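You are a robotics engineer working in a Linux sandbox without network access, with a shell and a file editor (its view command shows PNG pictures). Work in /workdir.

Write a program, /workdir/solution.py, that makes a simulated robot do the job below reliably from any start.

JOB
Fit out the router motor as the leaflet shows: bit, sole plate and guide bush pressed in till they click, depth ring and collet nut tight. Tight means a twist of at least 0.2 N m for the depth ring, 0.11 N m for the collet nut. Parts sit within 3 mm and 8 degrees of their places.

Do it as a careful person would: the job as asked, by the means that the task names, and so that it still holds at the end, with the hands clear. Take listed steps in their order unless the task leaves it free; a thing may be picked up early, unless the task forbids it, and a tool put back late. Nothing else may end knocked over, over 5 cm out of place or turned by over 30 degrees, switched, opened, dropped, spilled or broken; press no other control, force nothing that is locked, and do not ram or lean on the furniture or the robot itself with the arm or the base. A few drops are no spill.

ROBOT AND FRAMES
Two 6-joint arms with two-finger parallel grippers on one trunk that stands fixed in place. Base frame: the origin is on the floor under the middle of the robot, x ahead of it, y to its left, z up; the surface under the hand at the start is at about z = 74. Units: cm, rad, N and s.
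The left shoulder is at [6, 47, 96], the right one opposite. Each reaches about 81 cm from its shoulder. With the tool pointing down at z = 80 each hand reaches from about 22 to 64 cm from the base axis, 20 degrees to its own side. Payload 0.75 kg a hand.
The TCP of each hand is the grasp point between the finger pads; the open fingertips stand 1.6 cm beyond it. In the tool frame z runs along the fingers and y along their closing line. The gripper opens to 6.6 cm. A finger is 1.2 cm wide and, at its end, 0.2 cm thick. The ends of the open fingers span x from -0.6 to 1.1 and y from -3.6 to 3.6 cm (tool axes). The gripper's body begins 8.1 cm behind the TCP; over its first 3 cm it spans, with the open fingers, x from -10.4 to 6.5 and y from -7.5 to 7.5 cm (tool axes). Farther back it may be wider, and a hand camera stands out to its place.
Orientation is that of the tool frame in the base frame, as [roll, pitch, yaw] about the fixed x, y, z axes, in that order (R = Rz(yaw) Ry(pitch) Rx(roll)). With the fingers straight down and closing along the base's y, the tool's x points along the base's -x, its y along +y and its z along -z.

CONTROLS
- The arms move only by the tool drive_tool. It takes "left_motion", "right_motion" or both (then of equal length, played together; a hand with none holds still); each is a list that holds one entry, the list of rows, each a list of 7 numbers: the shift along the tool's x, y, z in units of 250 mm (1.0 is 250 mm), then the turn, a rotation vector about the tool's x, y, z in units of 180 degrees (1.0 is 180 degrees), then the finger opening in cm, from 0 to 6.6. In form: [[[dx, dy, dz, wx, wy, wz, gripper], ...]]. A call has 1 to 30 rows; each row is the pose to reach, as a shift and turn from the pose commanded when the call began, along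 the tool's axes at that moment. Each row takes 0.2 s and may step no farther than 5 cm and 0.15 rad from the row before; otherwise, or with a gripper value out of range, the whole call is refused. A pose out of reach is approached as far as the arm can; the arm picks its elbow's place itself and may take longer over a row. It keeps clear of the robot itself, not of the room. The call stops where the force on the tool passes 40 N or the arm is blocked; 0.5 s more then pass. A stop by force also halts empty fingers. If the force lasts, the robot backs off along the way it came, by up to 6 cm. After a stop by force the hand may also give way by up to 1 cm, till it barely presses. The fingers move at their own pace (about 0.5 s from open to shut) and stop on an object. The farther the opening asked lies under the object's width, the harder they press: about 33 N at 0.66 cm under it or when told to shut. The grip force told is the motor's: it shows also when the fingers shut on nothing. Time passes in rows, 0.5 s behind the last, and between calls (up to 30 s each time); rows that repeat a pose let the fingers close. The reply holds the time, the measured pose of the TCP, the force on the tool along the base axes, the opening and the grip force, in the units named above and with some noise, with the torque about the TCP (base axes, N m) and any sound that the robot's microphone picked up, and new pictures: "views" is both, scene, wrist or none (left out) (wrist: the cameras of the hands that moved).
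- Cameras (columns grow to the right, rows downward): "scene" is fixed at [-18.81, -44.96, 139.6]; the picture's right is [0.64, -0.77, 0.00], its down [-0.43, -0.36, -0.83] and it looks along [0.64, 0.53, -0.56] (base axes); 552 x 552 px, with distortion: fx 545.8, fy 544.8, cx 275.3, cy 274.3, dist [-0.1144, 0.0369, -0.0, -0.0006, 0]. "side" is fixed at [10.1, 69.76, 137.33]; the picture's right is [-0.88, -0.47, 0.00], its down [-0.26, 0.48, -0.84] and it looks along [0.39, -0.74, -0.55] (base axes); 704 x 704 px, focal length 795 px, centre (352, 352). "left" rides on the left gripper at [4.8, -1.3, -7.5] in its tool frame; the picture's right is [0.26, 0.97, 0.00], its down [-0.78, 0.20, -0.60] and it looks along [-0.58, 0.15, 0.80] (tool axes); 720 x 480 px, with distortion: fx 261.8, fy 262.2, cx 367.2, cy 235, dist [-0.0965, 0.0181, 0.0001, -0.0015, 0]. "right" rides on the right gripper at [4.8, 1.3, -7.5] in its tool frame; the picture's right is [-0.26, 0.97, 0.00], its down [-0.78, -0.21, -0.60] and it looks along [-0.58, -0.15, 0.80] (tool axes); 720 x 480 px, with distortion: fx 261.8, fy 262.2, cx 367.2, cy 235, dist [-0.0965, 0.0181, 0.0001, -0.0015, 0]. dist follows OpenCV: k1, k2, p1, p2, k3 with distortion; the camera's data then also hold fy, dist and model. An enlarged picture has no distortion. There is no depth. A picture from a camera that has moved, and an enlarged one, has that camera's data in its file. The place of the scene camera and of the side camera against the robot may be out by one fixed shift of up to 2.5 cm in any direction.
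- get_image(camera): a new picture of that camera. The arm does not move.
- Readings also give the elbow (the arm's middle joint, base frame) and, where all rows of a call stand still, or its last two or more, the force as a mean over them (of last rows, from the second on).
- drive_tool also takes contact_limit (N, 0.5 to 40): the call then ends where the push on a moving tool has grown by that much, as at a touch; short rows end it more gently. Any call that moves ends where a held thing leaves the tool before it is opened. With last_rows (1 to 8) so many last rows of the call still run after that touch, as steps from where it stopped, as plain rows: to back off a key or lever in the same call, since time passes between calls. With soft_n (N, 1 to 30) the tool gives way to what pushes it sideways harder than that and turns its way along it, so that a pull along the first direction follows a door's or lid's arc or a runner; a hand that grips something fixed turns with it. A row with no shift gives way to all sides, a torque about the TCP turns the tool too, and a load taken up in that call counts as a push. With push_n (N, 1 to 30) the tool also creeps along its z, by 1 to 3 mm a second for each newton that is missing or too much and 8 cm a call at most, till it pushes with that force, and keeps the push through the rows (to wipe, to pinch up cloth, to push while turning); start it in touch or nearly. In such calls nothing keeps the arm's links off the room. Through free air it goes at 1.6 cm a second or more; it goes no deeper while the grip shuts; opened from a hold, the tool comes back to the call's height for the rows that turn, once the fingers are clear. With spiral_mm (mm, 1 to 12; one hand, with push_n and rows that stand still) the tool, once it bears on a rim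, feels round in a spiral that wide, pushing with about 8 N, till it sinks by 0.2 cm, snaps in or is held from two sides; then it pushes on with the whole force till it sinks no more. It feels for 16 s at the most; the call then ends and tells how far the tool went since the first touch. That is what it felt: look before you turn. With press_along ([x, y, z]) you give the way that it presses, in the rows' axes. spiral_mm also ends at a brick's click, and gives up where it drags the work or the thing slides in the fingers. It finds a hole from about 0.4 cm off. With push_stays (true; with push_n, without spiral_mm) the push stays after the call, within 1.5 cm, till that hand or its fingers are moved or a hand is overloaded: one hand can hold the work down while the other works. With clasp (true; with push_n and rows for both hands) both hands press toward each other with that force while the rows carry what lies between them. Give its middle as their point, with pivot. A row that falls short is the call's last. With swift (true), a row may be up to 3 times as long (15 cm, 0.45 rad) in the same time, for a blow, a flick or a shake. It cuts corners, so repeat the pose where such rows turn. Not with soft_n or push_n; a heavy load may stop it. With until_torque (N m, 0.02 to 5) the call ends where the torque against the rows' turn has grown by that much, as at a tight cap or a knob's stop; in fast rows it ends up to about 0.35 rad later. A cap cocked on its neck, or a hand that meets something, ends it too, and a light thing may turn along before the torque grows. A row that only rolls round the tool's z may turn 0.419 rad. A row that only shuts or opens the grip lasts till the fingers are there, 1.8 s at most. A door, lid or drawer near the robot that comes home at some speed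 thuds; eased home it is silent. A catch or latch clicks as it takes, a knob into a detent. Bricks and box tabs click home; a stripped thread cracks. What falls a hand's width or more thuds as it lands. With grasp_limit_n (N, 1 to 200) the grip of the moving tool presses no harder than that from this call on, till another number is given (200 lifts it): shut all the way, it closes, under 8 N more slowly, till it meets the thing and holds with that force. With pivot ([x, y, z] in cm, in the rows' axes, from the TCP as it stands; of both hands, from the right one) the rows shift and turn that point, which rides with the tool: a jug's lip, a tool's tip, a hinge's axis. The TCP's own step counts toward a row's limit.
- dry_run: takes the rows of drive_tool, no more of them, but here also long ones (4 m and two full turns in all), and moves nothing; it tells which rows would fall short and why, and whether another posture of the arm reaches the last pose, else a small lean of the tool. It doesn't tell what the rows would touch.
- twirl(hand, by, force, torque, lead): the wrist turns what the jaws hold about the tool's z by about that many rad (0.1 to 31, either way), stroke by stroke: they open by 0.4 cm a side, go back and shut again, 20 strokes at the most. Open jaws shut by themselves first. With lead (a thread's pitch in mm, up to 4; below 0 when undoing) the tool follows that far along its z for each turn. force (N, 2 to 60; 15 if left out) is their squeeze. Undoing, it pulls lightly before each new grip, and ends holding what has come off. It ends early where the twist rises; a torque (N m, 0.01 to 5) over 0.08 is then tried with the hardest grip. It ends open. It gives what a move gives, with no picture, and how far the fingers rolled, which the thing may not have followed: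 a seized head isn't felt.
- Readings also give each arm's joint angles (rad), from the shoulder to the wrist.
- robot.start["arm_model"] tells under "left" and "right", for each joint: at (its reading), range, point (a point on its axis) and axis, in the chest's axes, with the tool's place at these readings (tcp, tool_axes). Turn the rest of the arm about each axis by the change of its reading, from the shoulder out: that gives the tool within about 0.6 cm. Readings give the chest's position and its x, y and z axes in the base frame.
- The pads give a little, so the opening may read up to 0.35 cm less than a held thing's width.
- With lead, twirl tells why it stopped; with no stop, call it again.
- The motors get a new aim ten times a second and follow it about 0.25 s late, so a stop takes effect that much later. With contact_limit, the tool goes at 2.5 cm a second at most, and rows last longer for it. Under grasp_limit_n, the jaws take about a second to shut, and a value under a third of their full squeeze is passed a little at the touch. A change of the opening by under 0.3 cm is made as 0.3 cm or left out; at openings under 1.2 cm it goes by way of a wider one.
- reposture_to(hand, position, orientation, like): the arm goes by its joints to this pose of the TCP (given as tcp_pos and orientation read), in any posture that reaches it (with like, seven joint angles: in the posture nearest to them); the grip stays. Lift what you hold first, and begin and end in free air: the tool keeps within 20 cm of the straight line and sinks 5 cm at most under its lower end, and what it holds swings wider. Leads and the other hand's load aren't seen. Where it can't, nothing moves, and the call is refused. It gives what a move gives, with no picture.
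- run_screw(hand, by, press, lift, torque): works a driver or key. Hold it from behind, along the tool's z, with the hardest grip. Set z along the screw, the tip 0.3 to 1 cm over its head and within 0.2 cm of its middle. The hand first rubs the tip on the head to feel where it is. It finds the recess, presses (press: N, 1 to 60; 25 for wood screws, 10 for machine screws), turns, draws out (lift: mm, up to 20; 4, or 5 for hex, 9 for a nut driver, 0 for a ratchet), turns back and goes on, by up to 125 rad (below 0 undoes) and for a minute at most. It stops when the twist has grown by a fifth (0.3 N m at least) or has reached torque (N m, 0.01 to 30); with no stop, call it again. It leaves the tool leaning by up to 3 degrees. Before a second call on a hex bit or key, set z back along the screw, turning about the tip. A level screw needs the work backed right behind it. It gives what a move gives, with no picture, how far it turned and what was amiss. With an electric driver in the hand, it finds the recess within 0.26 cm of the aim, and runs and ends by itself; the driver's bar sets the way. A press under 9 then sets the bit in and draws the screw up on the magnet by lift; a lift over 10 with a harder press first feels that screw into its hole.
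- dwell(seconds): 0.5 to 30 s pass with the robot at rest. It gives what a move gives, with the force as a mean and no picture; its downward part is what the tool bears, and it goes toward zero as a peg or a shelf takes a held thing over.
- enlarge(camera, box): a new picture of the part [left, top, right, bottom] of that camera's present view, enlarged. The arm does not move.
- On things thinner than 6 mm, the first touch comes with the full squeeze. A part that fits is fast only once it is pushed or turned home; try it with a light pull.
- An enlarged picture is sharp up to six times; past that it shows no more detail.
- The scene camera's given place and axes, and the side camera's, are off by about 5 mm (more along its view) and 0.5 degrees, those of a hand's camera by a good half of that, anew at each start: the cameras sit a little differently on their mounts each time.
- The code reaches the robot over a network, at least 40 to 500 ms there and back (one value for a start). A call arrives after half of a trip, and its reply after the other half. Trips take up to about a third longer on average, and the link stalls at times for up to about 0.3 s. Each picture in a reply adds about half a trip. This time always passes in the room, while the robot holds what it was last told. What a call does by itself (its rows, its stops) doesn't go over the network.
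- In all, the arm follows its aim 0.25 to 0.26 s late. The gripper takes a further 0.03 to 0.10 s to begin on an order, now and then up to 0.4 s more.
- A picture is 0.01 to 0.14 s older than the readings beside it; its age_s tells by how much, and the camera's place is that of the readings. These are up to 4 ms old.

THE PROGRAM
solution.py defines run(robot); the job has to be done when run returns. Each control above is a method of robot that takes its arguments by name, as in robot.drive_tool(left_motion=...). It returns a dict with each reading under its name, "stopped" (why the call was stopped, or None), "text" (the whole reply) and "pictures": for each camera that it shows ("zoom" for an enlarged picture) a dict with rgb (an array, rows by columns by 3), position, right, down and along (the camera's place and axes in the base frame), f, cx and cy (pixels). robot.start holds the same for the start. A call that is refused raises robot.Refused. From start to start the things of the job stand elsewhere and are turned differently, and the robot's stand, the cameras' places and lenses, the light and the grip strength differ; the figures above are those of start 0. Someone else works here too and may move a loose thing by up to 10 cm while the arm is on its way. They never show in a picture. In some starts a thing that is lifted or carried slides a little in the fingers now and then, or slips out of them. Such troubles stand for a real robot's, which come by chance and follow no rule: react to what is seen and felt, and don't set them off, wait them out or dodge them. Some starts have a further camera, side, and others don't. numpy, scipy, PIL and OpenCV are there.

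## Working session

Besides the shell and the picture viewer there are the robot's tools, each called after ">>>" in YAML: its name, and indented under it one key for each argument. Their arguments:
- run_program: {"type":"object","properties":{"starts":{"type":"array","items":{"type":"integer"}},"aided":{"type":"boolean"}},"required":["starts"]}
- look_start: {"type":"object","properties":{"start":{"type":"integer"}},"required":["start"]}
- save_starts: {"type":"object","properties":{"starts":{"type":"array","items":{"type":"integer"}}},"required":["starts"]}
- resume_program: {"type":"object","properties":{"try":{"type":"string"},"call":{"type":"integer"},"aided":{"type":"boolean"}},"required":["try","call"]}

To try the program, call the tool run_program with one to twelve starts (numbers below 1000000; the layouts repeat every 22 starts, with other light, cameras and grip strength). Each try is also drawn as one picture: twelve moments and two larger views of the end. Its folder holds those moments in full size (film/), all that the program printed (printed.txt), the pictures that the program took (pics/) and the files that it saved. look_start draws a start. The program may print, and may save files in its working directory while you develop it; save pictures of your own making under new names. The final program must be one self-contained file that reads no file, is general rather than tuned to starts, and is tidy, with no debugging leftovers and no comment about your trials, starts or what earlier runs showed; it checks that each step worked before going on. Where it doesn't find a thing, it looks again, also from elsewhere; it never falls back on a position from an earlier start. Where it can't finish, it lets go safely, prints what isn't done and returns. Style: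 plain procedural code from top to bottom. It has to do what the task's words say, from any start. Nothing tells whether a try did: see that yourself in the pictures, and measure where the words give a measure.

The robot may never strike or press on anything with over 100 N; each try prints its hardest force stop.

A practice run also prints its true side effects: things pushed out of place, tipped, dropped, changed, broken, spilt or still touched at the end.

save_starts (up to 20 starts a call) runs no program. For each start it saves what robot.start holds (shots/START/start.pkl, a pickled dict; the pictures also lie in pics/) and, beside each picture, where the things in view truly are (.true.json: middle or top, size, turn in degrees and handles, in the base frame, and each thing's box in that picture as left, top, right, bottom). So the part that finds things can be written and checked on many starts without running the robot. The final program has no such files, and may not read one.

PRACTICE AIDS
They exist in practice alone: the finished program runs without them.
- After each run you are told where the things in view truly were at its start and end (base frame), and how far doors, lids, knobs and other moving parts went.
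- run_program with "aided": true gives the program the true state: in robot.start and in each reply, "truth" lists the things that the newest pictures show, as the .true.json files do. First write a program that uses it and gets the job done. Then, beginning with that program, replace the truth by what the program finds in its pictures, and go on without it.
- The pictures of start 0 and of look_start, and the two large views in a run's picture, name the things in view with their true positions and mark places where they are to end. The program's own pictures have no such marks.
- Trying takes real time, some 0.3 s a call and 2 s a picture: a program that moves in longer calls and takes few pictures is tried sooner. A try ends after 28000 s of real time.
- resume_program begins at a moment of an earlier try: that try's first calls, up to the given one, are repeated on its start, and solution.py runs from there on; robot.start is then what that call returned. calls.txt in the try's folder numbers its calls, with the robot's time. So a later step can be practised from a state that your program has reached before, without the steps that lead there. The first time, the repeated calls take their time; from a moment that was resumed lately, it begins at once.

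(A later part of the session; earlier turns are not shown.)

```bash
cd /workdir && cat dev/fit.py dev/models.py
```

```text
import numpy as np, cv2
from scipy.spatial.transform import Rotation as Rot
def rot(v): return Rot.from_rotvec(v).as_matrix()
def rotvec(R): return Rot.from_matrix(R).as_rotvec()
def frame(p=(0,0,0),R=np.eye(3)):
    T=np.eye(4); T[:3,:3]=R; T[:3,3]=p; return T
def inv(T): return frame(-T[:3,:3].T@T[:3,3],T[:3,:3].T)
def apply(T,P): return np.asarray(P)@T[:3,:3].T+T[:3,3]
def nudge(T,x): return T@frame(x[:3],rot(x[3:]))
def view_of(p):
    u,_,vt=np.linalg.svd(np.array([p['right'],p['down'],p['along']],float).T)
    return dict(T=frame(p['position'],u@vt),f=p['f'],c=np.array([p['cx'],p['cy']]),rgb=p['rgb'],img=cv2.GaussianBlur(p['rgb'].astype(np.float32),(0,0),0.8))
def pixels(v,P):
    X=apply(inv(v['T']),P); return v['f']*X[...,:2]/np.maximum(X[...,2:],1e-3)+v['c']
def line(a,b): return ('line',np.array(a,float),np.array(b,float))
def loop(pts): return [line(a,b) for a,b in zip(pts,pts[1:]+pts[:1])]
def rect(x0,x1,y0,y1,z): return loop([(x0,y0,z),(x1,y0,z),(x1,y1,z),(x0,y1,z)])
def posts(x0,x1,y0,y1,z0,z1): return [line((x,y,z0),(x,y,z1)) for x in (x0,x1) for y in (y0,y1)]
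def cuboid(*b): return rect(*b[:5])+rect(*b[:4],b[5])+posts(*b)
def rim(r,z,x=0,y=0): return ('rim',np.array([x,y,z],float),r)
def flank(r,z0,z1,x=0,y=0): return ('flank',np.array([x,y,z0],float),r,z1-z0)
def box(x0,x1,y0,y1,z0,z1,bore=0): return ('box',np.array([x0,y0,z0],float),np.array([x1,y1,z1],float),bore)
def drum(r,z0,z1,bore=0,x=0,y=0): return ('drum',np.array([x-r,y-r,z0],float),np.array([x+r,y+r,z1],float),bore)
def outline(edges,eye,step,counts=None):
    P,Tn,ids,ns=[],[],[],[]
    for i,e in enumerate(edges):
        if e[0]=='rim':
            n=counts[i] if counts else max(8,int(2*np.pi*e[2]/step)); a=(np.arange(n)+.5)*2*np.pi/n
            P.append(e[1]+e[2]*np.c_[np.cos(a),np.sin(a),0*a]); Tn.append(np.c_[-np.sin(a),np.cos(a),0*a]); ids+=[i]*n; ns.append(n); continue
        if e[0]=='line': segs=[(e[1],e[2])]
        else:
            d=eye[:2]-e[1][:2]; a0=np.arctan2(d[1],d[0]); h=np.arccos(min(1,e[2]/np.hypot(*d)))
            segs=[(e[1]+e[2]*np.array([np.cos(a),np.sin(a),0])) for a in (a0-h,a0+h)]; segs=[(s,s+[0,0,e[3]]) for s in segs]
        for a,b in segs:
            L=np.linalg.norm(b-a); n=counts[i] if counts else max(1,int(L/step)); t=(np.arange(n)+1)/(n+1)
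            P.append(a+t[:,None]*(b-a)); Tn.append(np.tile((b-a)/L,(n,1))); ids+=[i]*n
        ns.append(n)
    return np.vstack(P),np.vstack(Tn),np.array(ids),ns
def round_span(o,d,r):
    a=(d[:,:2]**2).sum(1)+1e-12; b=(o[:,:2]*d[:,:2]).sum(1); disc=b*b-a*((o[:,:2]**2).sum(1)-r*r)
    s=np.sqrt(np.maximum(disc,0)); return (-b-s)/a,(-b+s)/a
def blocked(solids,P,eye,slack=0.03):
    d=eye-P; L=np.linalg.norm(d,axis=1); d=d/L[:,None]; d=np.where(np.abs(d)<1e-9,1e-9,d); out=np.zeros(len(P),bool)
    for kind,lo,hi,bore in solids:
        ta,tb=(lo+slack-P)/d,(hi-slack-P)/d
        t0=np.maximum(np.minimum(ta,tb).max(1),0); t1=np.minimum(np.maximum(ta,tb).min(1),L)
        if kind=='drum':
            a,b=round_span(P-(lo+hi)/2,d,(hi[0]-lo[0])/2-slack); t0=np.maximum(t0,a); t1=np.minimum(t1,b)
        hit=t1>t0+1e-6
        if bore:
            a,b=round_span(P,d,bore+slack); hit&=(t0<a)|(t1>b)
        out|=hit
    return out
def visible_edges(v,model,T,others=(),gap=5,counts=None):
    eye=apply(inv(T),v['T'][:3,3]); step=gap*np.linalg.norm(eye-model['mid'])/v['f']
    P,Tn,ids,ns=outline(model['edges'],eye,step,counts)
    W=apply(T,P); uv=pixels(v,W); t=pixels(v,apply(T,P+0.01*Tn))-uv; tl=np.linalg.norm(t,axis=1); t/=tl[:,None]+1e-12
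    h,w=v['img'].shape[:2]
    ok=(uv>3).all(1)&(uv<[w-4,h-4]).all(1)&(tl>0.002*gap/step)&~blocked(model['solids'],P,eye)
    for solids,To in others: ok&=~blocked(solids,apply(inv(To),W),apply(inv(To),v['T'][:3,3]),-0.02)
    return P,uv,np.c_[-t[:,1],t[:,0]],ids,ns,ok
def profiles(v,uv,n,reach):
    s=np.arange(-reach-2,reach+3); t=np.c_[n[:,1],-n[:,0]]; prof=0
    for k in (-1.5,0,1.5):
        m=(uv[:,None]+s[None,:,None]*n[:,None]+k*t[:,None]).astype(np.float32)
        prof=prof+cv2.remap(v['img'],m[...,0],m[...,1],cv2.INTER_LINEAR,borderMode=cv2.BORDER_REPLICATE)/3
    g=np.linalg.norm(prof[:,2:]-prof[:,:-2],axis=2)/2
    a,b,c=g[:,:-2],g[:,1:-1],g[:,2:]; peak=(b>=a)&(b>c)
    pos=s[2:-2]+np.where(peak,0.5*(a-c)/np.minimum(a-2*b+c,-1e-6),0)
    return pos,peak*b*b/(b*b+36)
def match(pos,wt,pred,sig):
    k=wt*np.exp(-0.5*((pos-pred[:,None])/sig)**2); s=k.sum(1)
    return (k*pos).sum(1)/(s+1e-9), s/(s+0.15)
def fit(views,model,T,sd,reach=16,others=(),pivot=None):
    pivot=frame(model['mid'] if pivot is None else pivot); T0=T@pivot; x=np.zeros(6); W0=np.diag(1/np.asarray(sd,float)**2)
    sig=reach/2
    while True:
        T=nudge(T0,x)@inv(pivot); rows=[]
        for v in views:
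            P,uv,n,_,_,ok=visible_edges(v,model,T,others); P,uv,n=P[ok],uv[ok],n[ok]
            if len(P)<3: continue
            J=np.stack([((pixels(v,apply(nudge(T0,x+1e-4*e)@inv(pivot),P))-uv)*n).sum(1)/1e-4 for e in np.eye(6)],1)
            rows.append((J,*profiles(v,uv,n,int(2*sig)+2)))
        if not rows: return T,0.,np.linalg.inv(W0)
        J,pos,wt=[np.vstack(a) for a in zip(*rows)]; dx=np.zeros(6)
        for _ in range(5):
            tgt,w=match(pos,wt,J@dx,sig); A=J.T*w/(8*max(sig,1)**2)
            dx=np.linalg.solve(A@J+W0,A@tgt-W0@x)
        x+=dx
        if sig<=1: break
        sig=max(1,sig*0.7)
    return nudge(T0,x)@inv(pivot),float(w.mean()),np.linalg.inv(A@J+W0)
def slide(v,model,T,reach,others=()):
    P,uv,n,_,_,ok=visible_edges(v,model,T,others,gap=7); uv,n=uv[ok],n[ok]
    if len(uv)<3: return T,0.
    if 'grad' not in v:
        im=cv2.pyrDown(v['img']); gx,gy=cv2.Sobel(im,-1,1,0)/8,cv2.Sobel(im,-1,0,1)/8; v['grad']=[]
        for a in np.arange(8)*np.pi/8:
            g=np.linalg.norm(gx*np.cos(a)+gy*np.sin(a),axis=2); o=np.linalg.norm(gy*np.cos(a)-gx*np.sin(a),axis=2)
            g=np.maximum(g-1.2*o,0); v['grad'].append(cv2.GaussianBlur((g/(g+8)).astype(np.float32),(0,0),1.2))
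    r=int(reach/2); pad=[cv2.copyMakeBorder(g,r+1,r+1,r+1,r+1,cv2.BORDER_CONSTANT) for g in v['grad']]
    acc=np.zeros((2*r+1,2*r+1),np.float32)
    for (a,b),k in zip(np.round(uv/2).astype(int),np.round(np.arctan2(n[:,1],n[:,0])/(np.pi/8)).astype(int)%8): acc+=pad[k][b+1:b+2*r+2,a+1:a+2*r+2]
    j,i=np.unravel_index(acc.argmax(),acc.shape)
    c=apply(inv(v['T']),apply(T,model['mid'])); d=v['T'][:3,:3]@np.array([i-r,j-r,0])*2*c[2]/v['f']
    return frame(d)@T,float(acc.max()/len(uv))
def draw(v,model,T,others=(),im=None,scale=1):
    if im is None: im=cv2.resize(v['rgb'][:,:,::-1],None,fx=scale,fy=scale,interpolation=cv2.INTER_CUBIC)
    P,uv,n,_,_,ok=visible_edges(v,model,T,others); uv,n=uv[ok],n[ok]
    if len(uv):
        tg,w=match(*profiles(v,uv,n,4),np.zeros(len(uv)),1.0)
        for p,k in zip(uv,w): cv2.circle(im,tuple(int(a) for a in ((p+.5)*scale-.5)*16),18,(0,255,0) if k>.5 else (255,0,255),-1,cv2.LINE_AA,4)
    return im
from fit import *
PAR=dict(
jig=dict(lx=6.,ly=8.,h1=1.8,ux=4.6,uy=5.6,h2=3.6,sx=4.8,sy=6.9,sr=0.375,rb=3.5,hb=4.9,ro=3.19,ho=8.3,rm=2.445,hm=14.04,ch=0.19,gw=0.35,g0=10.2,rs=0.868,hs=16.65,ri=0.728),
base=dict(ro=2.9,ri=2.51,h1=3.6,h2=4.13,x0=-2.895,x1=2.895,wi=2.51,wo=2.895,fy=4.49,hf=8.63,ht=9.07,py=3.7,pr=0.295,ph=9.6,s0=-2.7,s1=-2.25,s2=-1.92,sy=2.02,px0=-2.9,px1=2.9),
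sole=dict(x0=-2.89,x1=2.89,y=4.49,h=0.77,r1=1.5,r2=1.19,hb=0.27,py=3.7,pr=0.375),
ring=dict(ro=2.92,ri=2.49,h=1.25),
nut=dict(ro=1.3,h=2.2,h1=2.0,r1=1.32,rt=1.125,ri=0.56),
collet=dict(r=0.6,h=2.57,ri=0.42),
bush=dict(r=1.45,h1=0.39,rc=0.85,ri=0.63,h=1.31),
bit=dict(rs=0.4,r=0.5,h1=3.6,h=6.4),
shield=dict(w=2.3,t=0.15,h=4.8),
block=dict(x=3.5,y=7.5,h=1.8,hy=5.,hr=0.65))
def jig(lx,ly,h1,ux,uy,h2,sx,sy,sr,rb,hb,ro,ho,rm,hm,ch,gw,g0,rs,hs,ri):
    gx=-np.sqrt(rm*rm-gw*gw)
    e=rect(-lx,lx,-ly,ly,h1)+rect(-lx,lx,-ly,ly,0)+posts(-lx,lx,-ly,ly,0,h1)+rect(-ux,ux,-uy,uy,h2)+posts(-ux,ux,-uy,uy,h1,h2)
    e+=[rim(sr,h1,a*sx,b*sy) for a in (1,-1) for b in (1,-1)]+[rim(rb,h2),flank(rb,h2,hb-.1),flank(ro,hb,ho-.3),flank(rm,g0,hm-ch),rim(rm,hm-ch),rim(rm-ch,hm),flank(rs,hm,hs-.1),rim(rs,hm),rim(ri,hs)]
    e+=[line((gx,s*gw,g0),(gx,s*gw,hm-ch)) for s in (1,-1)]
    return dict(edges=e,mid=np.array([0,0,8.]),solids=[box(-lx,lx,-ly,ly,0,h1),box(-ux,ux,-uy,uy,0,h2),drum(rb,h2,hb),drum(ro,hb,ho),drum(rm,ho,hm-ch),drum(rm-ch,ho,hm),drum(rs,hm,hs)])
def base(ro,ri,h1,h2,x0,x1,wi,wo,fy,hf,ht,py,pr,ph,s0,s1,s2,sy,px0,px1):
    e=[rim(ro,0),flank(ro,0,h1),rim(ri,h2)]+[line((x,-w,z),(x,w,z)) for x in (px0,px1) for z,w in((h1,wo),(h2,wi))]
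    so=[drum(ro,0,h1,ri),box(px0,px1,-wo,wo,h1,h2,ri)]
    for s in (1,-1):
        e+=[line((x,s*a,ht),(x,s*fy,ht)) for x,a in ((x0,sy),(x1,wi))]+[line((x,s*wo,hf),(x,s*fy,hf)) for x in (x0,x1)]+[line((x0,s*fy,z),(x1,s*fy,z)) for z in (hf,ht)]
        e+=[line((x,s*fy,hf),(x,s*fy,ht)) for x in (x0,x1)]+[line((x,s*wo,h1),(x,s*wo,hf)) for x in (x0,x1)]+[line((px0,s*wo,h1),(px1,s*wo,h1))]
        e+=[line((s2,s*wi,ht),(x1,s*wi,ht)),line((x1,s*wi,h2),(x1,s*wi,ht)),line((s2,s*wi,h2),(x1,s*wi,h2))]
        e+=[line((x,s*sy,h2),(x,s*sy,ht)) for x in (x0,s0,s1,s2)]+[line((x,s*sy,ht),(x,s*wi,ht)) for x in (s0,s1,s2)]
        e+=[rim(pr,ht,0,s*py),flank(pr,ht,ph-.1,0,s*py),rim(pr*.6,ph,0,s*py)]
        Y=lambda a,b:sorted((s*a,s*b))
        so+=[box(x0,x1,*Y(wi,wo),h1,ht),box(x0,x1,*Y(wi,fy),hf,ht),box(x0,s0,*Y(sy,wo),h2,ht),box(s1,s2,*Y(sy,wo),h2,ht),drum(pr,ht,ph-.1,0,0,s*py)]
    return dict(edges=e,solids=so,mid=np.array([0,0,6.]))
def sole(x0,x1,y,h,r1,r2,hb,py,pr):
    return dict(edges=cuboid(x0,x1,-y,y,0,h)+[rim(r1,h),rim(r2,hb),rim(r2,0),rim(pr,h,0,py),rim(pr,h,0,-py)],solids=[box(x0,x1,-y,y,0,hb,r2),box(x0,x1,-y,y,hb-.1,h,r1)],mid=np.array([0,0,h/2]))
def ring(ro,ri,h): return dict(edges=[rim(ro,0),rim(ro,h),rim(ri,0),rim(ri,h),flank(ro,0,h)],solids=[drum(ro,0,h,ri)],mid=np.array([0,0,h/2]))
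def nut(ro,h,h1,r1,rt,ri): return dict(edges=[rim(ro,0),flank(ro,0,h1),rim(r1,h1),rim(rt,h),rim(ri,h)],solids=[drum(r1,0,h1),drum(ro,0,h1-.15),drum(rt,0,h)],mid=np.array([0,0,h/2]))
def collet(r,h,ri): return dict(edges=[rim(r,0),rim(r,h),flank(r,0,h)],solids=[drum(r,0,h)],mid=np.array([0,0,h/2]))
def bush(r,h1,rc,ri,h): return dict(edges=[rim(r,0),rim(r,h1),flank(r,0,h1),rim(rc,h1),flank(rc,h1,h),rim(rc,h),rim(ri,h)],solids=[drum(r,0,h1,ri),drum(rc,0,h,ri)],mid=np.array([0,0,h/2]))
def bit(rs,r,h1,h): return dict(edges=[flank(rs,0,h1),rim(rs,0),rim(r,h1),flank(r,h1,h),rim(r,h)],solids=[drum(rs,0,h1),drum(r,h1,h)],mid=np.array([0,0,h/2]))
def shield(w,t,h): return dict(edges=cuboid(-t,t,-w,w,0,h),solids=[box(-t,t,-w,w,0,h)],mid=np.array([0,0,h/2]))
def block(x,y,h,hy,hr): return dict(edges=cuboid(-x,x,-y,y,0,h)+[rim(hr,h,0,hy)],solids=[box(-x,x,-y,y,0,h)],mid=np.array([0,0,h/2]))
def M(n,**kw): return globals()[n](**{**PAR[n],**kw})
```

```bash
cd /workdir && cat dev/ba.py dev/ds0.py dev/cam.py dev/plot.py; cat dev/exp3.py; cat tmp/layouts.txt
```

```text
from models import *
from base import Rz,D,R_of
import pickle
from plot import grid
from scipy.optimize import least_squares
def fingers(r,h):
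    g=r[h+'_opening']/2; T=frame(r[h+'_tcp_pos'],R_of(r,h)); so=[]
    for s in (1,-1):
        for z0,z1,w,t in ((0.6,1.75,1.0,.6),(-1,.6,1.4,1.1),(-3,-1,1.9,1.8),(-8,-3,3.1,2.7)): so.append(box(-w,w,*sorted((s*(g-.1),s*(g+t))),z0,z1))
    return (so,T)
def bundle(name,views,Ts,free,others,rounds=(3,2,1.5,1,1,1),prior=0.15):
    par=dict(PAR[name]); p0=np.array([par[k] for k in free])
    for sig in rounds:
        m=M(name,**par); data=[]
        for v,T,o in zip(views,Ts,others):
            P,uv,n,ids,ns,ok=visible_edges(v,m,T,o)
            tg,w=match(*profiles(v,uv[ok],n[ok],int(2*sig)+2),np.zeros(ok.sum()),sig)
            data.append((ns,ok,uv[ok]+tg[:,None]*n[ok],n[ok],np.sqrt(w)))
        def res(v,T,d,m):
            P=outline(m['edges'],apply(inv(T),v['T'][:3,3]),1,d[0])[0][d[1]]
            return ((pixels(v,apply(T,P))-d[2])*d[3]).sum(1)*d[4]
        k=len(free); N=k+6*len(views); H=np.zeros((N,N)); b=np.zeros(N); ms=[M(name,**{**par,f:par[f]+1e-4}) for f in free]; rs=[]
        for i,(v,T,d) in enumerate(zip(views,Ts,data)):
            r=res(v,T,d,m); rs.append(r)
            J=np.stack([(res(v,T,d,mm)-r)/1e-4 for mm in ms]+[(res(v,nudge(T,1e-5*e),d,m)-r)/1e-5 for e in np.eye(6)],1)
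            ix=np.r_[:k,k+6*i:k+6*i+6]; H[np.ix_(ix,ix)]+=J.T@J+np.diag([0]*k+[1,1,1,100,100,100]); b[ix]+=J.T@r
        H[:k,:k]+=np.eye(k)/prior**2; b[:k]+=(np.array([par[f] for f in free])-p0)/prior**2
        x=-np.linalg.solve(H,b)
        for f,a in zip(free,x): par[f]=float(par[f]+a)
        Ts=[nudge(T,x[k+6*i:k+6*i+6]) for i,T in enumerate(Ts)]
    sd=np.sqrt(np.diag(np.linalg.inv(H)))[:k]
    print(name,'rms %.2f'%np.sqrt(np.mean(np.concatenate(rs)**2)),'support %.2f'%np.mean(np.concatenate([d[4]**2 for d in data])),' '.join('%s=%.3f(%.0f)'%(f,par[f],s*1000) for f,s in zip(free,sd)))
    return par,Ts
from ba import *
from base import *
S=pickle.load(open('/workdir/runs/008_start0/shots.pkl','rb'))
OFF={'left':np.radians([-0.5,-0.13,0.45,3.82,-0.07,-0.77]),'right':np.radians([0,0.17,-0.43,2.11,-0.36,3.33])}
def vo(i):
    s=S[i]; h=s['h']; r=s['r']; v=view_of(s['pic']); Tt=frame(r[h+'_tcp_pos'],R_of(r,h)); q=ik(h,Tt[:3,3],Tt[:3,:3],q_of(r,h))
    C=frame(*fk(h,q+OFF[h]))@inv(Tt); v['T']=C@v['T']; so,T=fingers(r,h)
    return v,[(so,C@T)]
def solve(name,idx,T0,fixed,rounds=(6,5,4,3,3,2,2,1.5,1.5,1,1,1),sd=(1,1,.3,.01,.01,.05),reach=20):
    V,O=zip(*[vo(i) for i in idx]); m=M(name); Ts=[]
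    for v,o in zip(V,O):
        T,sc=slide(v,m,T0,80,o); T,q,C=fit([v],m,T,sd,reach,o); Ts.append(T)
    par,Ts=bundle(name,V,Ts,[k for k in PAR[name] if k not in fixed],O,rounds)
    for T in Ts: print('   ',T[:3,3].round(2),np.degrees(rotvec(T[:3,:3])).round(1))
    return [draw(v,M(name,**par),T,o,scale=1.2)[::-1,::-1] for v,T,o in zip(V,Ts,O)]
import numpy as np, cv2, pickle, json, glob
def K_of(p): return np.array([[p['f'],0,p['cx']],[0,p.get('fy',p['f']),p['cy']],[0,0,1.]])
def Rc_of(p):
    R=np.array([p['right'],p['down'],p['along']],float).T
    u,s,vt=np.linalg.svd(R); return u@vt
def ray(p,uv):
    uv=np.array(uv,float).reshape(-1,1,2)
    n=cv2.undistortPoints(uv,K_of(p),np.array(p.get('dist',np.zeros(5)),float)).reshape(-1,2)
    d=np.c_[n,np.ones(len(n))]@Rc_of(p).T
    return d/np.linalg.norm(d,axis=1)[:,None]
def proj(p,X):
    X=(np.array(X,float).reshape(-1,3)-p['position'])@Rc_of(p)
    return cv2.projectPoints(X,np.zeros(3),np.zeros(3),K_of(p),np.array(p.get('dist',np.zeros(5)),float))[0].reshape(-1,2)
def onz(p,uv,z):
    d=ray(p,uv); o=np.array(p['position']); return o+d*((z-o[2])/d[:,2])[:,None]
def tri(ps,uvs):
    A=np.zeros((3,3)); b=np.zeros(3)
    for p,uv in zip(ps,uvs):
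        d=ray(p,uv)[0]; M=np.eye(3)-np.outer(d,d); A+=M; b+=M@np.array(p['position'])
    return np.linalg.solve(A,b)
def start(s): return pickle.load(open(f'/workdir/shots/{s}/start.pkl','rb'))
def truth(s):
    th={}
    for f in glob.glob(f'/workdir/shots/{s}/pics/*.true.json'):
        for t in json.load(open(f))['things']: th[t['name']]=t
    return th
import numpy as np, cv2
COL=[(200,0,0),(0,0,220),(0,150,0),(0,140,220),(160,0,160),(120,120,0),(0,0,0)]
def plot(series,title='',w=420,h=300,line=True):
    im=np.full((h,w,3),255,np.uint8)
    X=np.concatenate([np.asarray(s[0],float) for s in series]);Y=np.concatenate([np.asarray(s[1],float) for s in series])
    x0,x1,y0,y1=X.min(),X.max()+1e-12,Y.min(),Y.max()+1e-12
    f=lambda x,y:(int(50+(x-x0)/(x1-x0)*(w-60)),int(h-25-(y-y0)/(y1-y0)*(h-45)))
    for k in range(5):
        y=y0+(y1-y0)*k/4; cv2.line(im,f(x0,y),f(x1,y),(225,225,225)); cv2.putText(im,'%.3g'%y,(0,f(x0,y)[1]),0,0.35,(0,0,0))
        x=x0+(x1-x0)*k/4; cv2.line(im,f(x,y0),f(x,y1),(225,225,225)); cv2.putText(im,'%.3g'%x,(f(x,y0)[0]-15,h-8),0,0.35,(0,0,0))
    for i,s in enumerate(series):
        P=[f(a,b) for a,b in zip(s[0],s[1])]
        for a,b in zip(P,P[1:]):
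            if line: cv2.line(im,a,b,COL[i%7],1,cv2.LINE_AA)
        for a in P: cv2.circle(im,a,2,COL[i%7],-1)
    cv2.putText(im,title,(55,13),0,0.45,(0,0,0)); return im
def grid(ims,n):
    h=max(i.shape[0] for i in ims); w=max(i.shape[1] for i in ims)
    ims=[cv2.copyMakeBorder(i,0,h-i.shape[0],0,w-i.shape[1],cv2.BORDER_CONSTANT) for i in ims]
    while len(ims)%n: ims.append(ims[0]*0)
    return np.vstack([np.hstack(ims[i:i+n]) for i in range(0,len(ims),n)])
def run(robot):
    global START
    START=robot.start
    A={'left':Arm(robot,'left'),'right':Arm(robot,'right')}
    park={'left':([30,30,104],tool(0,0)),'right':([30,-30,104],tool(0,0))}
    A['right'].post(*park['right'])
    sd=robot.start['pictures']['side']; L=A['left']
    p=np.array([40,20,98.]); v=p-sd['position']; v/=np.linalg.norm(v)
    z=np.array([0,0,-1.]); z-=v*(z@v); z/=np.linalg.norm(z)
    shots=[]
    def zoomside(X,rad):
        x=np.array([sd['right'],sd['down'],sd['along']])@(X-sd['position']); u=sd['f']*x[:2]/x[2]+352; hh=sd['f']*rad/x[2]
        r=robot.enlarge(camera='side',box=[int(u[0]-hh),int(u[1]-hh),int(u[0]+hh),int(u[1]+hh)])
        shots.append(dict(h='side',pic=r['pictures']['zoom'],r=L.r,tag='grip'))
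    for R,g in ((np.array([np.cross(-v,z),-v,z]).T,6.6),(np.array([-v,np.cross(z,-v),z]).T,6.6),(np.array([-v,np.cross(z,-v),z]).T,0)):
        L.post(p,R); L.go(p,g=g,hold=4); zoomside(p-7*z,12); zoomside(p-2.5*z,5.5)
    L.go(p,g=6.6,hold=3)
    pickle.dump(shots,open('grip.pkl','wb'))
    shots=[]
    def view(h,X,yaw,tilt,d,rad,tag,flip=False):
        a=A[h]; R=tool(yaw*D,tilt*D,flip); p=np.array(X,float)-d*R[:,2]
        q=ik(h,p,R,np.array([0,0,1.5,0,1,0.]))
        if q is None or q[2]<0.55 or (q<QLO).any() or (q>QHI).any(): print('skip',h,tag,yaw,tilt,d); return
        top=max(p[2],a.p[2],99)
        try:
            if a.p[2]<top-1: a.go([a.p[0],a.p[1],top],quiet=True)
            pp=np.r_[p[:2],top]; qq=ik(h,pp,R,q)
            if qq is None or qq[2]<0.4: pp=pp-6*np.r_[np.cos(qq[0] if qq is not None else q[0]),np.sin(q[0]),0]
            a.post(pp,R,q); r=a.go(p,hold=1,tag=tag)
        except robot.Refused as e:
            print('refused',e); return
        z=robot.enlarge(camera=h,box=box_for(robot.start['pictures'][h],h,r,X,rad))
        shots.append(dict(h=h,pic=z['pictures']['zoom'],r=r,tag=tag,X=X))
    M=[47.4,0.5,82]
    for h,sg in (('left',-1),('right',1)):
        for yaw,tilt,d in ((45,30,20),(45,50,16),(45,70,16),(20,35,20),(0,55,18),(-15,70,20),(70,40,20),(90,60,20),(80,75,18),(45,45,28),(30,25,24),(60,60,24)):
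            view(h,M,sg*yaw,tilt,d,12,'jig')
        view(h,[47.4,0.5,88],sg*45,40,6,4.5,'motor'); view(h,[47.4,0.5,85],sg*20,70,7,6,'motor')
        if h=='left':
            for yaw,tilt in ((0,0),(-16,40),(-60,50),(-100,50),(-150,35),(50,30)):
                view(h,[31.2,23.5,79.5],yaw,tilt,12,7.5,'base')
            for yaw,tilt in ((0,0),(-51,40),(30,40)):
                view(h,[47.4,30.1,75.8],yaw,tilt,9,6.5,'sole')
            for yaw,tilt in ((-50,0),(-60,45)):
                view(h,[32.5,-0.5,74.7],yaw,tilt,7,4.5,'ring')
            a=A[h]; a.go([a.p[0],a.p[1],100]); a.post(*park[h])
        else:
            for n,X in (('nut',[33.2,-14.2,75.1]),('bush',[31.4,-26.1,74.7]),('collet',[40.4,-30.8,75.3])):
                for yaw,tilt in ((30,0),(30,45)): view(h,X,yaw,tilt,5,2.8,n)
            for yaw,tilt in ((0,10),(0,50),(80,45)): view(h,[47.2,-21,77],yaw,tilt,12,9,'block')
            view(h,[47.2,-22,78],0,50,6,5,'block')
    pickle.dump(shots,open('shots.pkl','wb'))
0 ['scene', 'right', 'left', 'side'] [28.69, 4.31, 104.14] [35.99, -26.57, 107.14] [0.0, 0.0, 96.01] [-18.81 -44.96 139.6 ]
     chip shield [47.0, -24.8, 76.9] [4.6, 0.3, 4.8] -3.0 0
     collet [40.4, -30.8, 75.3] [1.2, 1.1, 2.6] -179.0 0
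     collet block [47.2, -19.7, 74.9] [15.0, 7.0, 1.8] -93.0 0
     collet nut [33.2, -14.2, 75.1] [2.7, 2.6, 2.2] -5.0 0
     depth ring [32.5, -0.5, 74.7] [5.9, 5.8, 1.4] 117.0 0
     guide bush [31.4, -26.1, 74.7] [2.9, 2.9, 1.4] -121.0 0
     leaflet [67.1, 4.9, 87.3] [42.0, 19.3, 26.5] -96.0 0
     router base [31.2, 23.5, 78.8] [9.0, 5.8, 9.6] 74.0 0
     sole plate [47.4, 30.1, 75.8] [9.0, 5.8, 0.8] -51.0 0
     sole rest [47.4, 30.1, 74.7] [7.0, 7.0, 1.4] -51.0 0
     template bit [47.2, -19.7, 77.6] [1.0, 1.0, 6.4] -93.0 0
1 ['scene', 'right', 'left', 'side'] [27.82, 21.85, 112.65] [33.56, -11.23, 104.25] [-0.0, 0.01, 96.01] [ -3.94  75.93 138.88]
     chip shield [50.6, -16.8, 76.9] [4.6, 0.3, 4.8] -3.0 0
     collet [32.6, -4.8, 75.3] [1.2, 1.1, 2.6] -22.0 0
     collet block [50.9, -11.7, 74.9] [15.0, 7.0, 1.8] -93.0 0
     collet nut [32.5, 13.2, 75.1] [2.7, 2.6, 2.2] -135.0 0
     depth ring [41.6, -8.2, 74.7] [5.9, 5.8, 1.4] -176.0 0
     guide bush [34.4, 7.6, 74.7] [2.9, 2.9, 1.4] -168.0 0
     router base [38.8, 28.1, 78.8] [9.0, 5.8, 9.6] 55.0 0
     sole plate [57.1, 39.5, 75.8] [9.0, 5.8, 0.8] -91.0 0
     template bit [50.9, -11.7, 77.6] [1.0, 1.0, 6.4] -93.0 0
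2 ['scene', 'right', 'left', 'side'] [26.35, 12.1, 107.05] [26.59, -11.55, 106.81] [0.01, -0.01, 96.01] [ 21.92 -64.26 141.57]
     chip shield [36.8, -27.0, 76.9] [4.6, 0.3, 4.8] -11.0 0
     collet [30.4, -3.4, 75.3] [1.2, 1.1, 2.6] -26.0 0
     collet block [37.8, -22.1, 74.9] [15.0, 7.0, 1.8] -101.0 0
     collet nut [46.7, -15.1, 75.1] [2.7, 2.6, 2.2] -36.0 0
     depth ring [49.2, 15.3, 74.7] [5.9, 5.8, 1.4] 114.0 0
     guide bush [33.2, -9.7, 74.7] [2.9, 2.9, 1.4] 0.0 0
     router base [66.5, 28.8, 78.8] [9.0, 5.8, 9.6] -117.0 0
     sole plate [50.2, 32.1, 75.8] [9.0, 5.8, 0.8] -65.0 0
     sole rest [50.2, 32.1, 74.7] [7.0, 7.0, 1.4] -65.0 0
     template bit [37.8, -22.1, 77.6] [1.0, 1.0, 6.4] -101.0 0
3 ['scene', 'right', 'left', 'side'] [34.21, 9.17, 104.19] [33.2, -25.45, 111.41] [-0.01, 0.02, 96.0] [ 13.45 -76.58 141.52]
     chip shield [50.6, -26.1, 76.9] [4.6, 0.3, 4.8] 10.0 0
     collet [35.2, -27.9, 75.3] [1.2, 1.1, 2.6] 80.0 0
     collet block [49.7, -21.1, 74.9] [15.0, 7.0, 1.8] -80.0 0
     collet nut [63.6, -34.6, 75.1] [2.7, 2.6, 2.2] -97.0 0
     depth ring [49.1, 15.4, 74.7] [5.9, 5.8, 1.4] -33.0 0
     guide bush [37.7, -21.3, 74.7] [2.9, 2.9, 1.4] 123.0 0
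     leaflet [69.8, 3.7, 87.3] [42.0, 19.3, 26.5] -90.0 0
     router base [33.4, 6.1, 78.8] [9.0, 5.8, 9.6] 153.0 0
     sole plate [48.4, 31.1, 75.8] [9.0, 5.8, 0.8] -75.0 0
     sole rest [48.4, 31.1, 74.7] [7.0, 7.0, 1.4] -75.0 0
     template bit [49.7, -21.1, 77.6] [1.0, 1.0, 6.4] -80.0 0
4 ['scene', 'right', 'left', 'side'] [34.26, 9.11, 104.21] [32.34, -14.39, 104.36] [-0.0, 0.0, 96.0] [-17.29 -38.06 149.11]
     chip shield [45.0, -26.0, 76.9] [4.6, 0.3, 4.8] 0.0 0
     collet [32.3, -4.1, 75.3] [1.2, 1.1, 2.6] 22.0 0
     collet block [45.0, -21.0, 74.9] [15.0, 7.0, 1.8] -90.0 0
     collet nut [31.8, -16.5, 75.1] [2.7, 2.6, 2.2] -152.0 0
     depth ring [30.3, 10.0, 74.7] [5.9, 5.8, 1.4] -145.0 0
     guide bush [34.9, -23.5, 74.7] [2.9, 2.9, 1.4] -173.0 0
     leaflet [61.2, 3.7, 87.3] [42.0, 19.3, 26.5] -93.0 0
     router base [34.1, 25.1, 78.8] [9.0, 5.8, 9.6] 76.0 0
     sole plate [47.9, 31.8, 75.8] [9.0, 5.8, 0.8] -77.0 0
     sole rest [47.9, 31.8, 74.7] [7.0, 7.0, 1.4] -77.0 0
     template bit [45.0, -21.0, 77.6] [1.0, 1.0, 6.4] -90.0 0
5 ['scene', 'right', 'left', 'side'] [26.89, 10.89, 107.48] [32.51, -14.04, 104.32] [-0.01, 0.0, 96.0] [ 54.68  64.09 152.84]
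     chip shield [44.5, -18.6, 76.9] [4.6, 0.3, 4.8] 2.0 0
     collet [56.5, 18.9, 75.3] [1.2, 1.1, 2.6] 56.0 0
     collet block [44.3, -13.6, 74.9] [15.0, 7.0, 1.8] -88.0 0
     collet nut [49.6, -32.7, 75.1] [2.7, 2.6, 2.2] -170.0 0
     depth ring [40.3, 33.7, 74.7] [5.9, 5.8, 1.4] -45.0 0
     guide bush [37.8, 12.7, 74.7] [2.9, 2.9, 1.4] -35.0 0
     router base [46.1, 20.0, 78.8] [9.0, 5.8, 9.6] 178.0 0
     sole plate [50.9, 32.5, 75.8] [9.0, 5.8, 0.8] -88.0 0
     template bit [44.3, -13.6, 77.6] [1.0, 1.0, 6.4] -88.0 0
6 ['scene', 'right', 'left', 'side'] [28.32, 6.57, 107.92] [38.45, -28.93, 104.33] [0.01, 0.0, 95.98] [ 65.1  -60.01 146.79]
     chip shield [45.4, -24.6, 76.9] [4.6, 0.3, 4.8] -5.0 0
     collet [31.1, -6.9, 75.3] [1.2, 1.1, 2.6] -8.0 0
     collet block [45.9, -19.6, 74.9] [15.0, 7.0, 1.8] -95.0 0
     collet nut [32.9, -25.2, 75.1] [2.7, 2.6, 2.2] -7.0 0
     depth ring [37.3, 23.9, 74.7] [5.9, 5.8, 1.4] 120.0 0
     guide bush [35.6, -31.4, 74.7] [2.9, 2.9, 1.4] -75.0 0
     router base [33.1, 4.9, 78.8] [9.0, 5.8, 9.6] 106.0 0
     sole plate [49.7, 18.7, 75.8] [9.0, 5.8, 0.8] -58.0 0
     sole rest [49.7, 18.7, 74.7] [7.0, 7.0, 1.4] -58.0 0
     template bit [45.9, -19.6, 77.6] [1.0, 1.0, 6.4] -95.0 0
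7 ['scene', 'right', 'left', 'side'] [33.26, 12.23, 104.31] [26.83, -10.93, 110.67] [-0.0, -0.0, 95.99] [ 31.2   76.25 148.38]
     chip shield [55.2, -16.7, 76.9] [4.6, 0.3, 4.8] -7.0 0
     collet [43.8, -16.3, 75.3] [1.2, 1.1, 2.6] -72.0 0
     collet block [55.8, -11.8, 74.9] [15.0, 7.0, 1.8] -97.0 0
     collet nut [46.3, -8.5, 75.1] [2.7, 2.6, 2.2] -41.0 0
     depth ring [56.2, 27.1, 74.7] [5.9, 5.8, 1.4] -124.0 0
     guide bush [42.6, 9.2, 74.7] [2.9, 2.9, 1.4] -171.0 0
     leaflet [73.1, 17.5, 87.3] [42.0, 19.3, 26.5] -95.0 0
     router base [46.1, 21.6, 78.8] [9.0, 5.8, 9.6] 108.0 0
     sole plate [55.5, 40.8, 75.8] [9.0, 5.8, 0.8] -85.0 0
     template bit [55.8, -11.8, 77.6] [1.0, 1.0, 6.4] -97.0 0
8 ['scene', 'right', 'left', 'side'] [34.94, 28.14, 109.5] [28.98, -0.78, 104.14] [-0.01, 0.01, 95.99] [  4.65  78.59 133.8 ]
     chip shield [45.4, -13.6, 76.9] [4.6, 0.3, 4.8] 5.0 0
     collet [46.5, 20.5, 75.3] [1.2, 1.1, 2.6] 38.0 0
     collet block [44.9, -8.6, 74.9] [15.0, 7.0, 1.8] -85.0 0
     collet nut [29.9, 12.9, 75.1] [2.7, 2.6, 2.2] -121.0 0
     depth ring [37.0, 24.7, 74.7] [5.9, 5.8, 1.4] -4.0 0
     guide bush [26.0, -1.6, 74.7] [2.9, 2.9, 1.4] 62.0 0
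     leaflet [63.0, 12.8, 87.3] [42.0, 19.3, 26.5] -92.0 0
     router base [34.9, -10.4, 78.8] [9.0, 5.8, 9.6] -104.0 0
     sole plate [44.6, 36.5, 75.8] [9.0, 5.8, 0.8] -100.0 0
     sole rest [44.6, 36.5, 74.7] [7.0, 7.0, 1.4] -100.0 0
     template bit [44.9, -8.6, 77.6] [1.0, 1.0, 6.4] -85.0 0
9 ['scene', 'right', 'left', 'side'] [34.65, 7.45, 104.15] [30.61, -17.82, 107.7] [0.0, -0.0, 95.99] [ 38.07 -64.65 142.35]
     chip shield [45.0, -26.9, 76.9] [4.6, 0.3, 4.8] 13.0 0
     collet [30.7, -27.5, 75.3] [1.2, 1.1, 2.6] -98.0 0
     collet block [43.9, -22.0, 74.9] [15.0, 7.0, 1.8] -77.0 0
     collet nut [31.6, 2.4, 75.1] [2.7, 2.6, 2.2] 39.0 0
     depth ring [35.5, 13.7, 74.7] [5.9, 5.8, 1.4] -8.0 0
     guide bush [35.1, -20.3, 74.7] [2.9, 2.9, 1.4] 105.0 0
     leaflet [61.1, -7.8, 87.3] [42.0, 19.3, 26.5] -90.0 0
     router base [45.0, 14.9, 78.8] [9.0, 5.8, 9.6] -98.0 0
     sole plate [31.0, 26.8, 75.8] [9.0, 5.8, 0.8] -53.0 0
     sole rest [31.0, 26.8, 74.7] [7.0, 7.0, 1.4] -53.0 0
     template bit [43.9, -22.0, 77.6] [1.0, 1.0, 6.4] -77.0 0
10 ['scene', 'right', 'left', 'side'] [29.12, 20.26, 113.58] [33.36, -11.77, 104.2] [0.01, 0.0, 96.0] [ 14.83  67.43 142.65]
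     chip shield [48.8, -24.8, 76.9] [4.6, 0.3, 4.8] -21.0 0
     collet [38.2, 9.2, 75.3] [1.2, 1.1, 2.6] 19.0 0
     collet block [50.6, -20.1, 74.9] [15.0, 7.0, 1.8] -111.0 0
     collet nut [50.6, 15.7, 75.1] [2.7, 2.6, 2.2] 24.0 0
     depth ring [41.2, 18.4, 74.7] [5.9, 5.8, 1.4] -178.0 0
     guide bush [40.3, -14.2, 74.7] [2.9, 2.9, 1.4] -138.0 0
     leaflet [71.7, -5.3, 87.3] [42.0, 19.3, 26.5] -92.0 0
     router base [37.0, -0.4, 78.8] [9.0, 5.8, 9.6] -61.0 0
     sole plate [46.9, 30.3, 75.8] [9.0, 5.8, 0.8] -109.0 0
     sole rest [46.9, 30.3, 74.7] [7.0, 7.0, 1.4] -109.0 0
     template bit [50.6, -20.1, 77.6] [1.0, 1.0, 6.4] -111.0 0
11 ['scene', 'right', 'left', 'side'] [34.38, 8.64, 104.25] [31.94, -15.32, 104.27] [0.0, 0.0, 96.01] [ 62.38  53.91 150.47]
     chip shield [50.8, -26.2, 76.9] [4.6, 0.3, 4.8] 1.0 0
     collet [38.0, -8.1, 75.3] [1.2, 1.1, 2.6] -58.0 0
     collet block [50.7, -21.2, 74.9] [15.0, 7.0, 1.8] -89.0 0
     collet nut [33.3, -7.4, 75.1] [2.7, 2.6, 2.2] 92.0 0
     depth ring [41.0, 13.4, 74.7] [5.9, 5.8, 1.4] 62.0 0
     guide bush [39.2, -28.8, 74.7] [2.9, 2.9, 1.4] 57.0 0
     leaflet [68.3, 3.5, 87.3] [42.0, 19.3, 26.5] -93.0 0
     router base [36.8, -16.6, 78.8] [9.0, 5.8, 9.6] -46.0 0
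     sole plate [51.7, 25.1, 75.8] [9.0, 5.8, 0.8] -75.0 0
     sole rest [51.7, 25.1, 74.7] [7.0, 7.0, 1.4] -75.0 0
     template bit [50.7, -21.2, 77.6] [1.0, 1.0, 6.4] -89.0 0
12 ['scene', 'right', 'left', 'side'] [36.81, 19.87, 104.33] [32.19, -14.81, 104.31] [-0.01, 0.0, 96.0] [ 19.4  -69.55 140.76]
     chip shield [55.8, -22.2, 76.9] [4.6, 0.3, 4.8] 5.0 0
     collet [48.7, -15.0, 75.3] [1.2, 1.1, 2.6] -153.0 0
     collet block [55.4, -17.2, 74.9] [15.0, 7.0, 1.8] -85.0 0
     collet nut [46.7, 5.2, 75.1] [2.7, 2.6, 2.2] 171.0 0
     depth ring [46.2, 13.0, 74.7] [5.9, 5.8, 1.4] 113.0 0
     guide bush [56.7, -33.5, 74.7] [2.9, 2.9, 1.4] -82.0 0
     leaflet [75.6, 12.1, 87.3] [42.0, 19.3, 26.5] -90.0 0
     router base [42.8, 24.6, 78.8] [9.0, 5.8, 9.6] 24.0 0
     sole plate [59.6, 27.2, 75.8] [9.0, 5.8, 0.8] -109.0 0
     sole rest [59.6, 27.2, 74.7] [7.0, 7.0, 1.4] -109.0 0
     template bit [55.4, -17.2, 77.6] [1.0, 1.0, 6.4] -85.0 0
13 ['scene', 'right', 'left', 'side'] [35.79, 21.71, 104.4] [27.67, -8.67, 110.52] [0.01, -0.0, 96.01] [  6.51 -73.92 179.3 ]
     chip shield [52.7, -24.6, 76.9] [4.6, 0.3, 4.8] 4.0 0
     collet [52.3, 12.9, 75.3] [1.2, 1.1, 2.6] -55.0 0
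     collet block [52.3, -19.6, 74.9] [15.0, 7.0, 1.8] -86.0 0
     collet nut [36.8, 5.0, 75.1] [2.7, 2.6, 2.2] 156.0 0
     depth ring [55.2, 36.1, 74.7] [5.9, 5.8, 1.4] 11.0 0
     guide bush [37.9, -21.0, 74.7] [2.9, 2.9, 1.4] -3.0 0
     router base [43.4, 20.1, 78.8] [9.0, 5.8, 9.6] -21.0 0
     sole plate [58.8, 22.4, 75.8] [9.0, 5.8, 0.8] -60.0 0
     sole rest [58.8, 22.4, 74.7] [7.0, 7.0, 1.4] -60.0 0
     template bit [52.3, -19.6, 77.6] [1.0, 1.0, 6.4] -86.0 0
14 ['scene', 'right', 'left', 'side'] [27.24, 9.94, 110.38] [32.11, -14.84, 104.33] [0.01, -0.0, 95.99] [ 43.96  53.85 162.69]
     chip shield [47.6, -22.7, 76.9] [4.6, 0.3, 4.8] 26.0 0
     collet [35.2, -6.8, 75.3] [1.2, 1.1, 2.6] 59.0 0
     collet block [45.4, -18.2, 74.9] [15.0, 7.0, 1.8] -64.0 0
     collet nut [28.8, 3.0, 75.1] [2.7, 2.6, 2.2] -142.0 0
     depth ring [30.4, 28.8, 74.7] [5.9, 5.8, 1.4] 107.0 0
     guide bush [32.7, -16.2, 74.7] [2.9, 2.9, 1.4] -141.0 0
     router base [34.5, 17.6, 78.8] [9.0, 5.8, 9.6] -104.0 0
     sole plate [43.9, 32.0, 75.8] [9.0, 5.8, 0.8] -55.0 0
     template bit [45.4, -18.2, 77.6] [1.0, 1.0, 6.4] -64.0 0
15 ['scene', 'right', 'left', 'side'] [30.85, 28.3, 110.73] [28.97, 0.15, 104.09] [-0.01, -0.0, 95.98] [ 46.95  69.04 158.31]
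     chip shield [43.2, -19.4, 76.9] [4.6, 0.3, 4.8] 17.0 0
     collet [47.6, 21.3, 75.3] [1.2, 1.1, 2.6] -10.0 0
     collet block [41.7, -14.6, 74.9] [15.0, 7.0, 1.8] -73.0 0
     collet nut [49.5, 25.5, 75.1] [2.7, 2.6, 2.2] -55.0 0
     depth ring [37.4, 26.7, 74.7] [5.9, 5.8, 1.4] -124.0 0
     guide bush [30.5, -8.0, 74.7] [2.9, 2.9, 1.4] 112.0 0
     leaflet [63.5, 8.5, 87.3] [42.0, 19.3, 26.5] -92.0 0
     router base [33.5, 45.2, 78.8] [9.0, 5.8, 9.6] -139.0 0
     sole plate [49.6, 38.5, 75.8] [9.0, 5.8, 0.8] -123.0 0
     sole rest [49.6, 38.5, 74.7] [7.0, 7.0, 1.4] -123.0 0
     template bit [41.7, -14.6, 77.6] [1.0, 1.0, 6.4] -73.0 0
16 ['scene', 'right', 'left', 'side'] [28.21, 6.99, 110.33] [33.34, -25.3, 107.35] [-0.01, 0.01, 95.98] [-17.   -48.42 136.79]
     chip shield [50.5, -24.4, 76.9] [4.6, 0.3, 4.8] -1.0 0
     collet [33.6, -17.7, 75.3] [1.2, 1.1, 2.6] -76.0 0
     collet block [50.6, -19.3, 74.9] [15.0, 7.0, 1.8] -91.0 0
     collet nut [29.5, -11.9, 75.1] [2.7, 2.6, 2.2] -9.0 0
     depth ring [39.7, 17.4, 74.7] [5.9, 5.8, 1.4] 118.0 0
     guide bush [41.0, -17.3, 74.7] [2.9, 2.9, 1.4] -146.0 0
     router base [32.4, 0.4, 78.8] [9.0, 5.8, 9.6] 20.0 0
     sole plate [49.5, 19.2, 75.8] [9.0, 5.8, 0.8] -100.0 0
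     sole rest [49.5, 19.2, 74.7] [7.0, 7.0, 1.4] -100.0 0
     template bit [50.6, -19.3, 77.6] [1.0, 1.0, 6.4] -91.0 0
17 ['scene', 'right', 'left', 'side'] [34.52, 7.77, 104.21] [31.33, -16.49, 110.83] [0.0, -0.0, 95.99] [ 67.11  60.03 192.6 ]
     chip shield [49.1, -25.2, 76.9] [4.6, 0.3, 4.8] 20.0 0
     collet [46.3, 15.8, 75.3] [1.2, 1.1, 2.6] 8.0 0
     collet block [47.4, -20.5, 74.9] [15.0, 7.0, 1.8] -70.0 0
     collet nut [40.7, -36.4, 75.1] [2.7, 2.6, 2.2] -33.0 0
     depth ring [41.6, 22.1, 74.7] [5.9, 5.8, 1.4] -90.0 0
     guide bush [33.7, -30.1, 74.7] [2.9, 2.9, 1.4] 70.0 0
     leaflet [65.9, -2.9, 87.3] [42.0, 19.3, 26.5] -89.0 0
     router base [33.4, -0.4, 78.8] [9.0, 5.8, 9.6] 46.0 0
     sole plate [54.1, 25.1, 75.8] [9.0, 5.8, 0.8] -89.0 0
     sole rest [54.1, 25.1, 74.7] [7.0, 7.0, 1.4] -89.0 0
     template bit [47.4, -20.5, 77.6] [1.0, 1.0, 6.4] -70.0 0
18 ['scene', 'right', 'left', 'side'] [27.18, 10.07, 106.73] [33.02, -12.76, 104.34] [-0.0, -0.0, 96.01] [ 13.38  67.97 148.8 ]
     chip shield [51.5, -18.5, 76.9] [4.6, 0.3, 4.8] -2.0 0
     collet [29.3, -4.2, 75.3] [1.2, 1.1, 2.6] -59.0 0
     collet block [51.7, -13.5, 74.9] [15.0, 7.0, 1.8] -92.0 0
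     collet nut [37.4, -5.2, 75.1] [2.7, 2.6, 2.2] -131.0 0
     depth ring [35.2, 19.0, 74.7] [5.9, 5.8, 1.4] -69.0 0
     guide bush [32.3, 3.9, 74.7] [2.9, 2.9, 1.4] 145.0 0
     leaflet [68.0, 1.4, 87.3] [42.0, 19.3, 26.5] -89.0 0
     router base [52.2, 21.1, 78.8] [9.0, 5.8, 9.6] 98.0 0
     sole plate [36.7, 29.8, 75.8] [9.0, 5.8, 0.8] -71.0 0
     sole rest [36.7, 29.8, 74.7] [7.0, 7.0, 1.4] -71.0 0
     template bit [51.7, -13.5, 77.6] [1.0, 1.0, 6.4] -92.0 0
19 ['scene', 'right', 'left', 'side'] [28.34, 6.29, 107.37] [31.28, -16.61, 109.98] [-0.0, -0.01, 96.0] [ -4.88  94.98 157.1 ]
     chip shield [51.7, -32.4, 76.9] [4.6, 0.3, 4.8] 8.0 0
     collet [32.1, -22.9, 75.3] [1.2, 1.1, 2.6] 15.0 0
     collet block [51.0, -27.5, 74.9] [15.0, 7.0, 1.8] -82.0 0
     collet nut [36.7, 8.6, 75.1] [2.7, 2.6, 2.2] 33.0 0
     depth ring [32.3, -11.1, 74.7] [5.9, 5.8, 1.4] -160.0 0
     guide bush [35.5, 3.0, 74.7] [2.9, 2.9, 1.4] 74.0 0
     router base [38.3, 20.6, 78.8] [9.0, 5.8, 9.6] -102.0 0
     sole plate [58.6, 25.4, 75.8] [9.0, 5.8, 0.8] -89.0 0
     template bit [51.0, -27.5, 77.6] [1.0, 1.0, 6.4] -82.0 0
20 ['scene', 'right', 'left', 'side'] [33.48, 11.63, 104.24] [31.43, -16.33, 104.37] [0.0, 0.01, 96.01] [ 32.66 -52.77 171.05]
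     chip shield [53.3, -24.5, 76.9] [4.6, 0.3, 4.8] -4.0 0
     collet [74.2, -30.8, 75.3] [1.2, 1.1, 2.6] 79.0 0
     collet block [53.7, -19.5, 74.9] [15.0, 7.0, 1.8] -94.0 0
     collet nut [34.9, -6.4, 75.1] [2.7, 2.6, 2.2] -93.0 0
     depth ring [41.4, -6.7, 74.7] [5.9, 5.8, 1.4] -17.0 0
     guide bush [48.4, -32.1, 74.7] [2.9, 2.9, 1.4] -168.0 0
     leaflet [71.6, 6.1, 87.3] [42.0, 19.3, 26.5] -88.0 0
     router base [47.0, 14.9, 78.8] [9.0, 5.8, 9.6] -57.0 0
     sole plate [54.9, 27.2, 75.8] [9.0, 5.8, 0.8] -115.0 0
     sole rest [54.9, 27.2, 74.7] [7.0, 7.0, 1.4] -115.0 0
     template bit [53.7, -19.5, 77.6] [1.0, 1.0, 6.4] -94.0 0
21 ['scene', 'right', 'left', 'side'] [39.68, 46.94, 112.75] [32.23, -26.74, 113.15] [0.01, -0.01, 95.99] [  5.11  59.96 161.21]
     chip shield [53.6, -34.0, 76.9] [4.6, 0.3, 4.8] 1.0 0
     collet [34.7, -32.1, 75.3] [1.2, 1.1, 2.6] -49.0 0
     collet block [53.5, -29.0, 74.9] [15.0, 7.0, 1.8] -89.0 0
     collet nut [36.6, -27.8, 75.1] [2.7, 2.6, 2.2] 54.0 0
     depth ring [39.5, 5.0, 74.7] [5.9, 5.8, 1.4] -65.0 0
     guide bush [42.3, -8.1, 74.7] [2.9, 2.9, 1.4] 25.0 0
     router base [41.9, 16.4, 78.8] [9.0, 5.8, 9.6] 114.0 0
     sole plate [52.6, 15.6, 75.8] [9.0, 5.8, 0.8] -98.0 0
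     template bit [53.5, -29.0, 77.6] [1.0, 1.0, 6.4] -89.0 0
```

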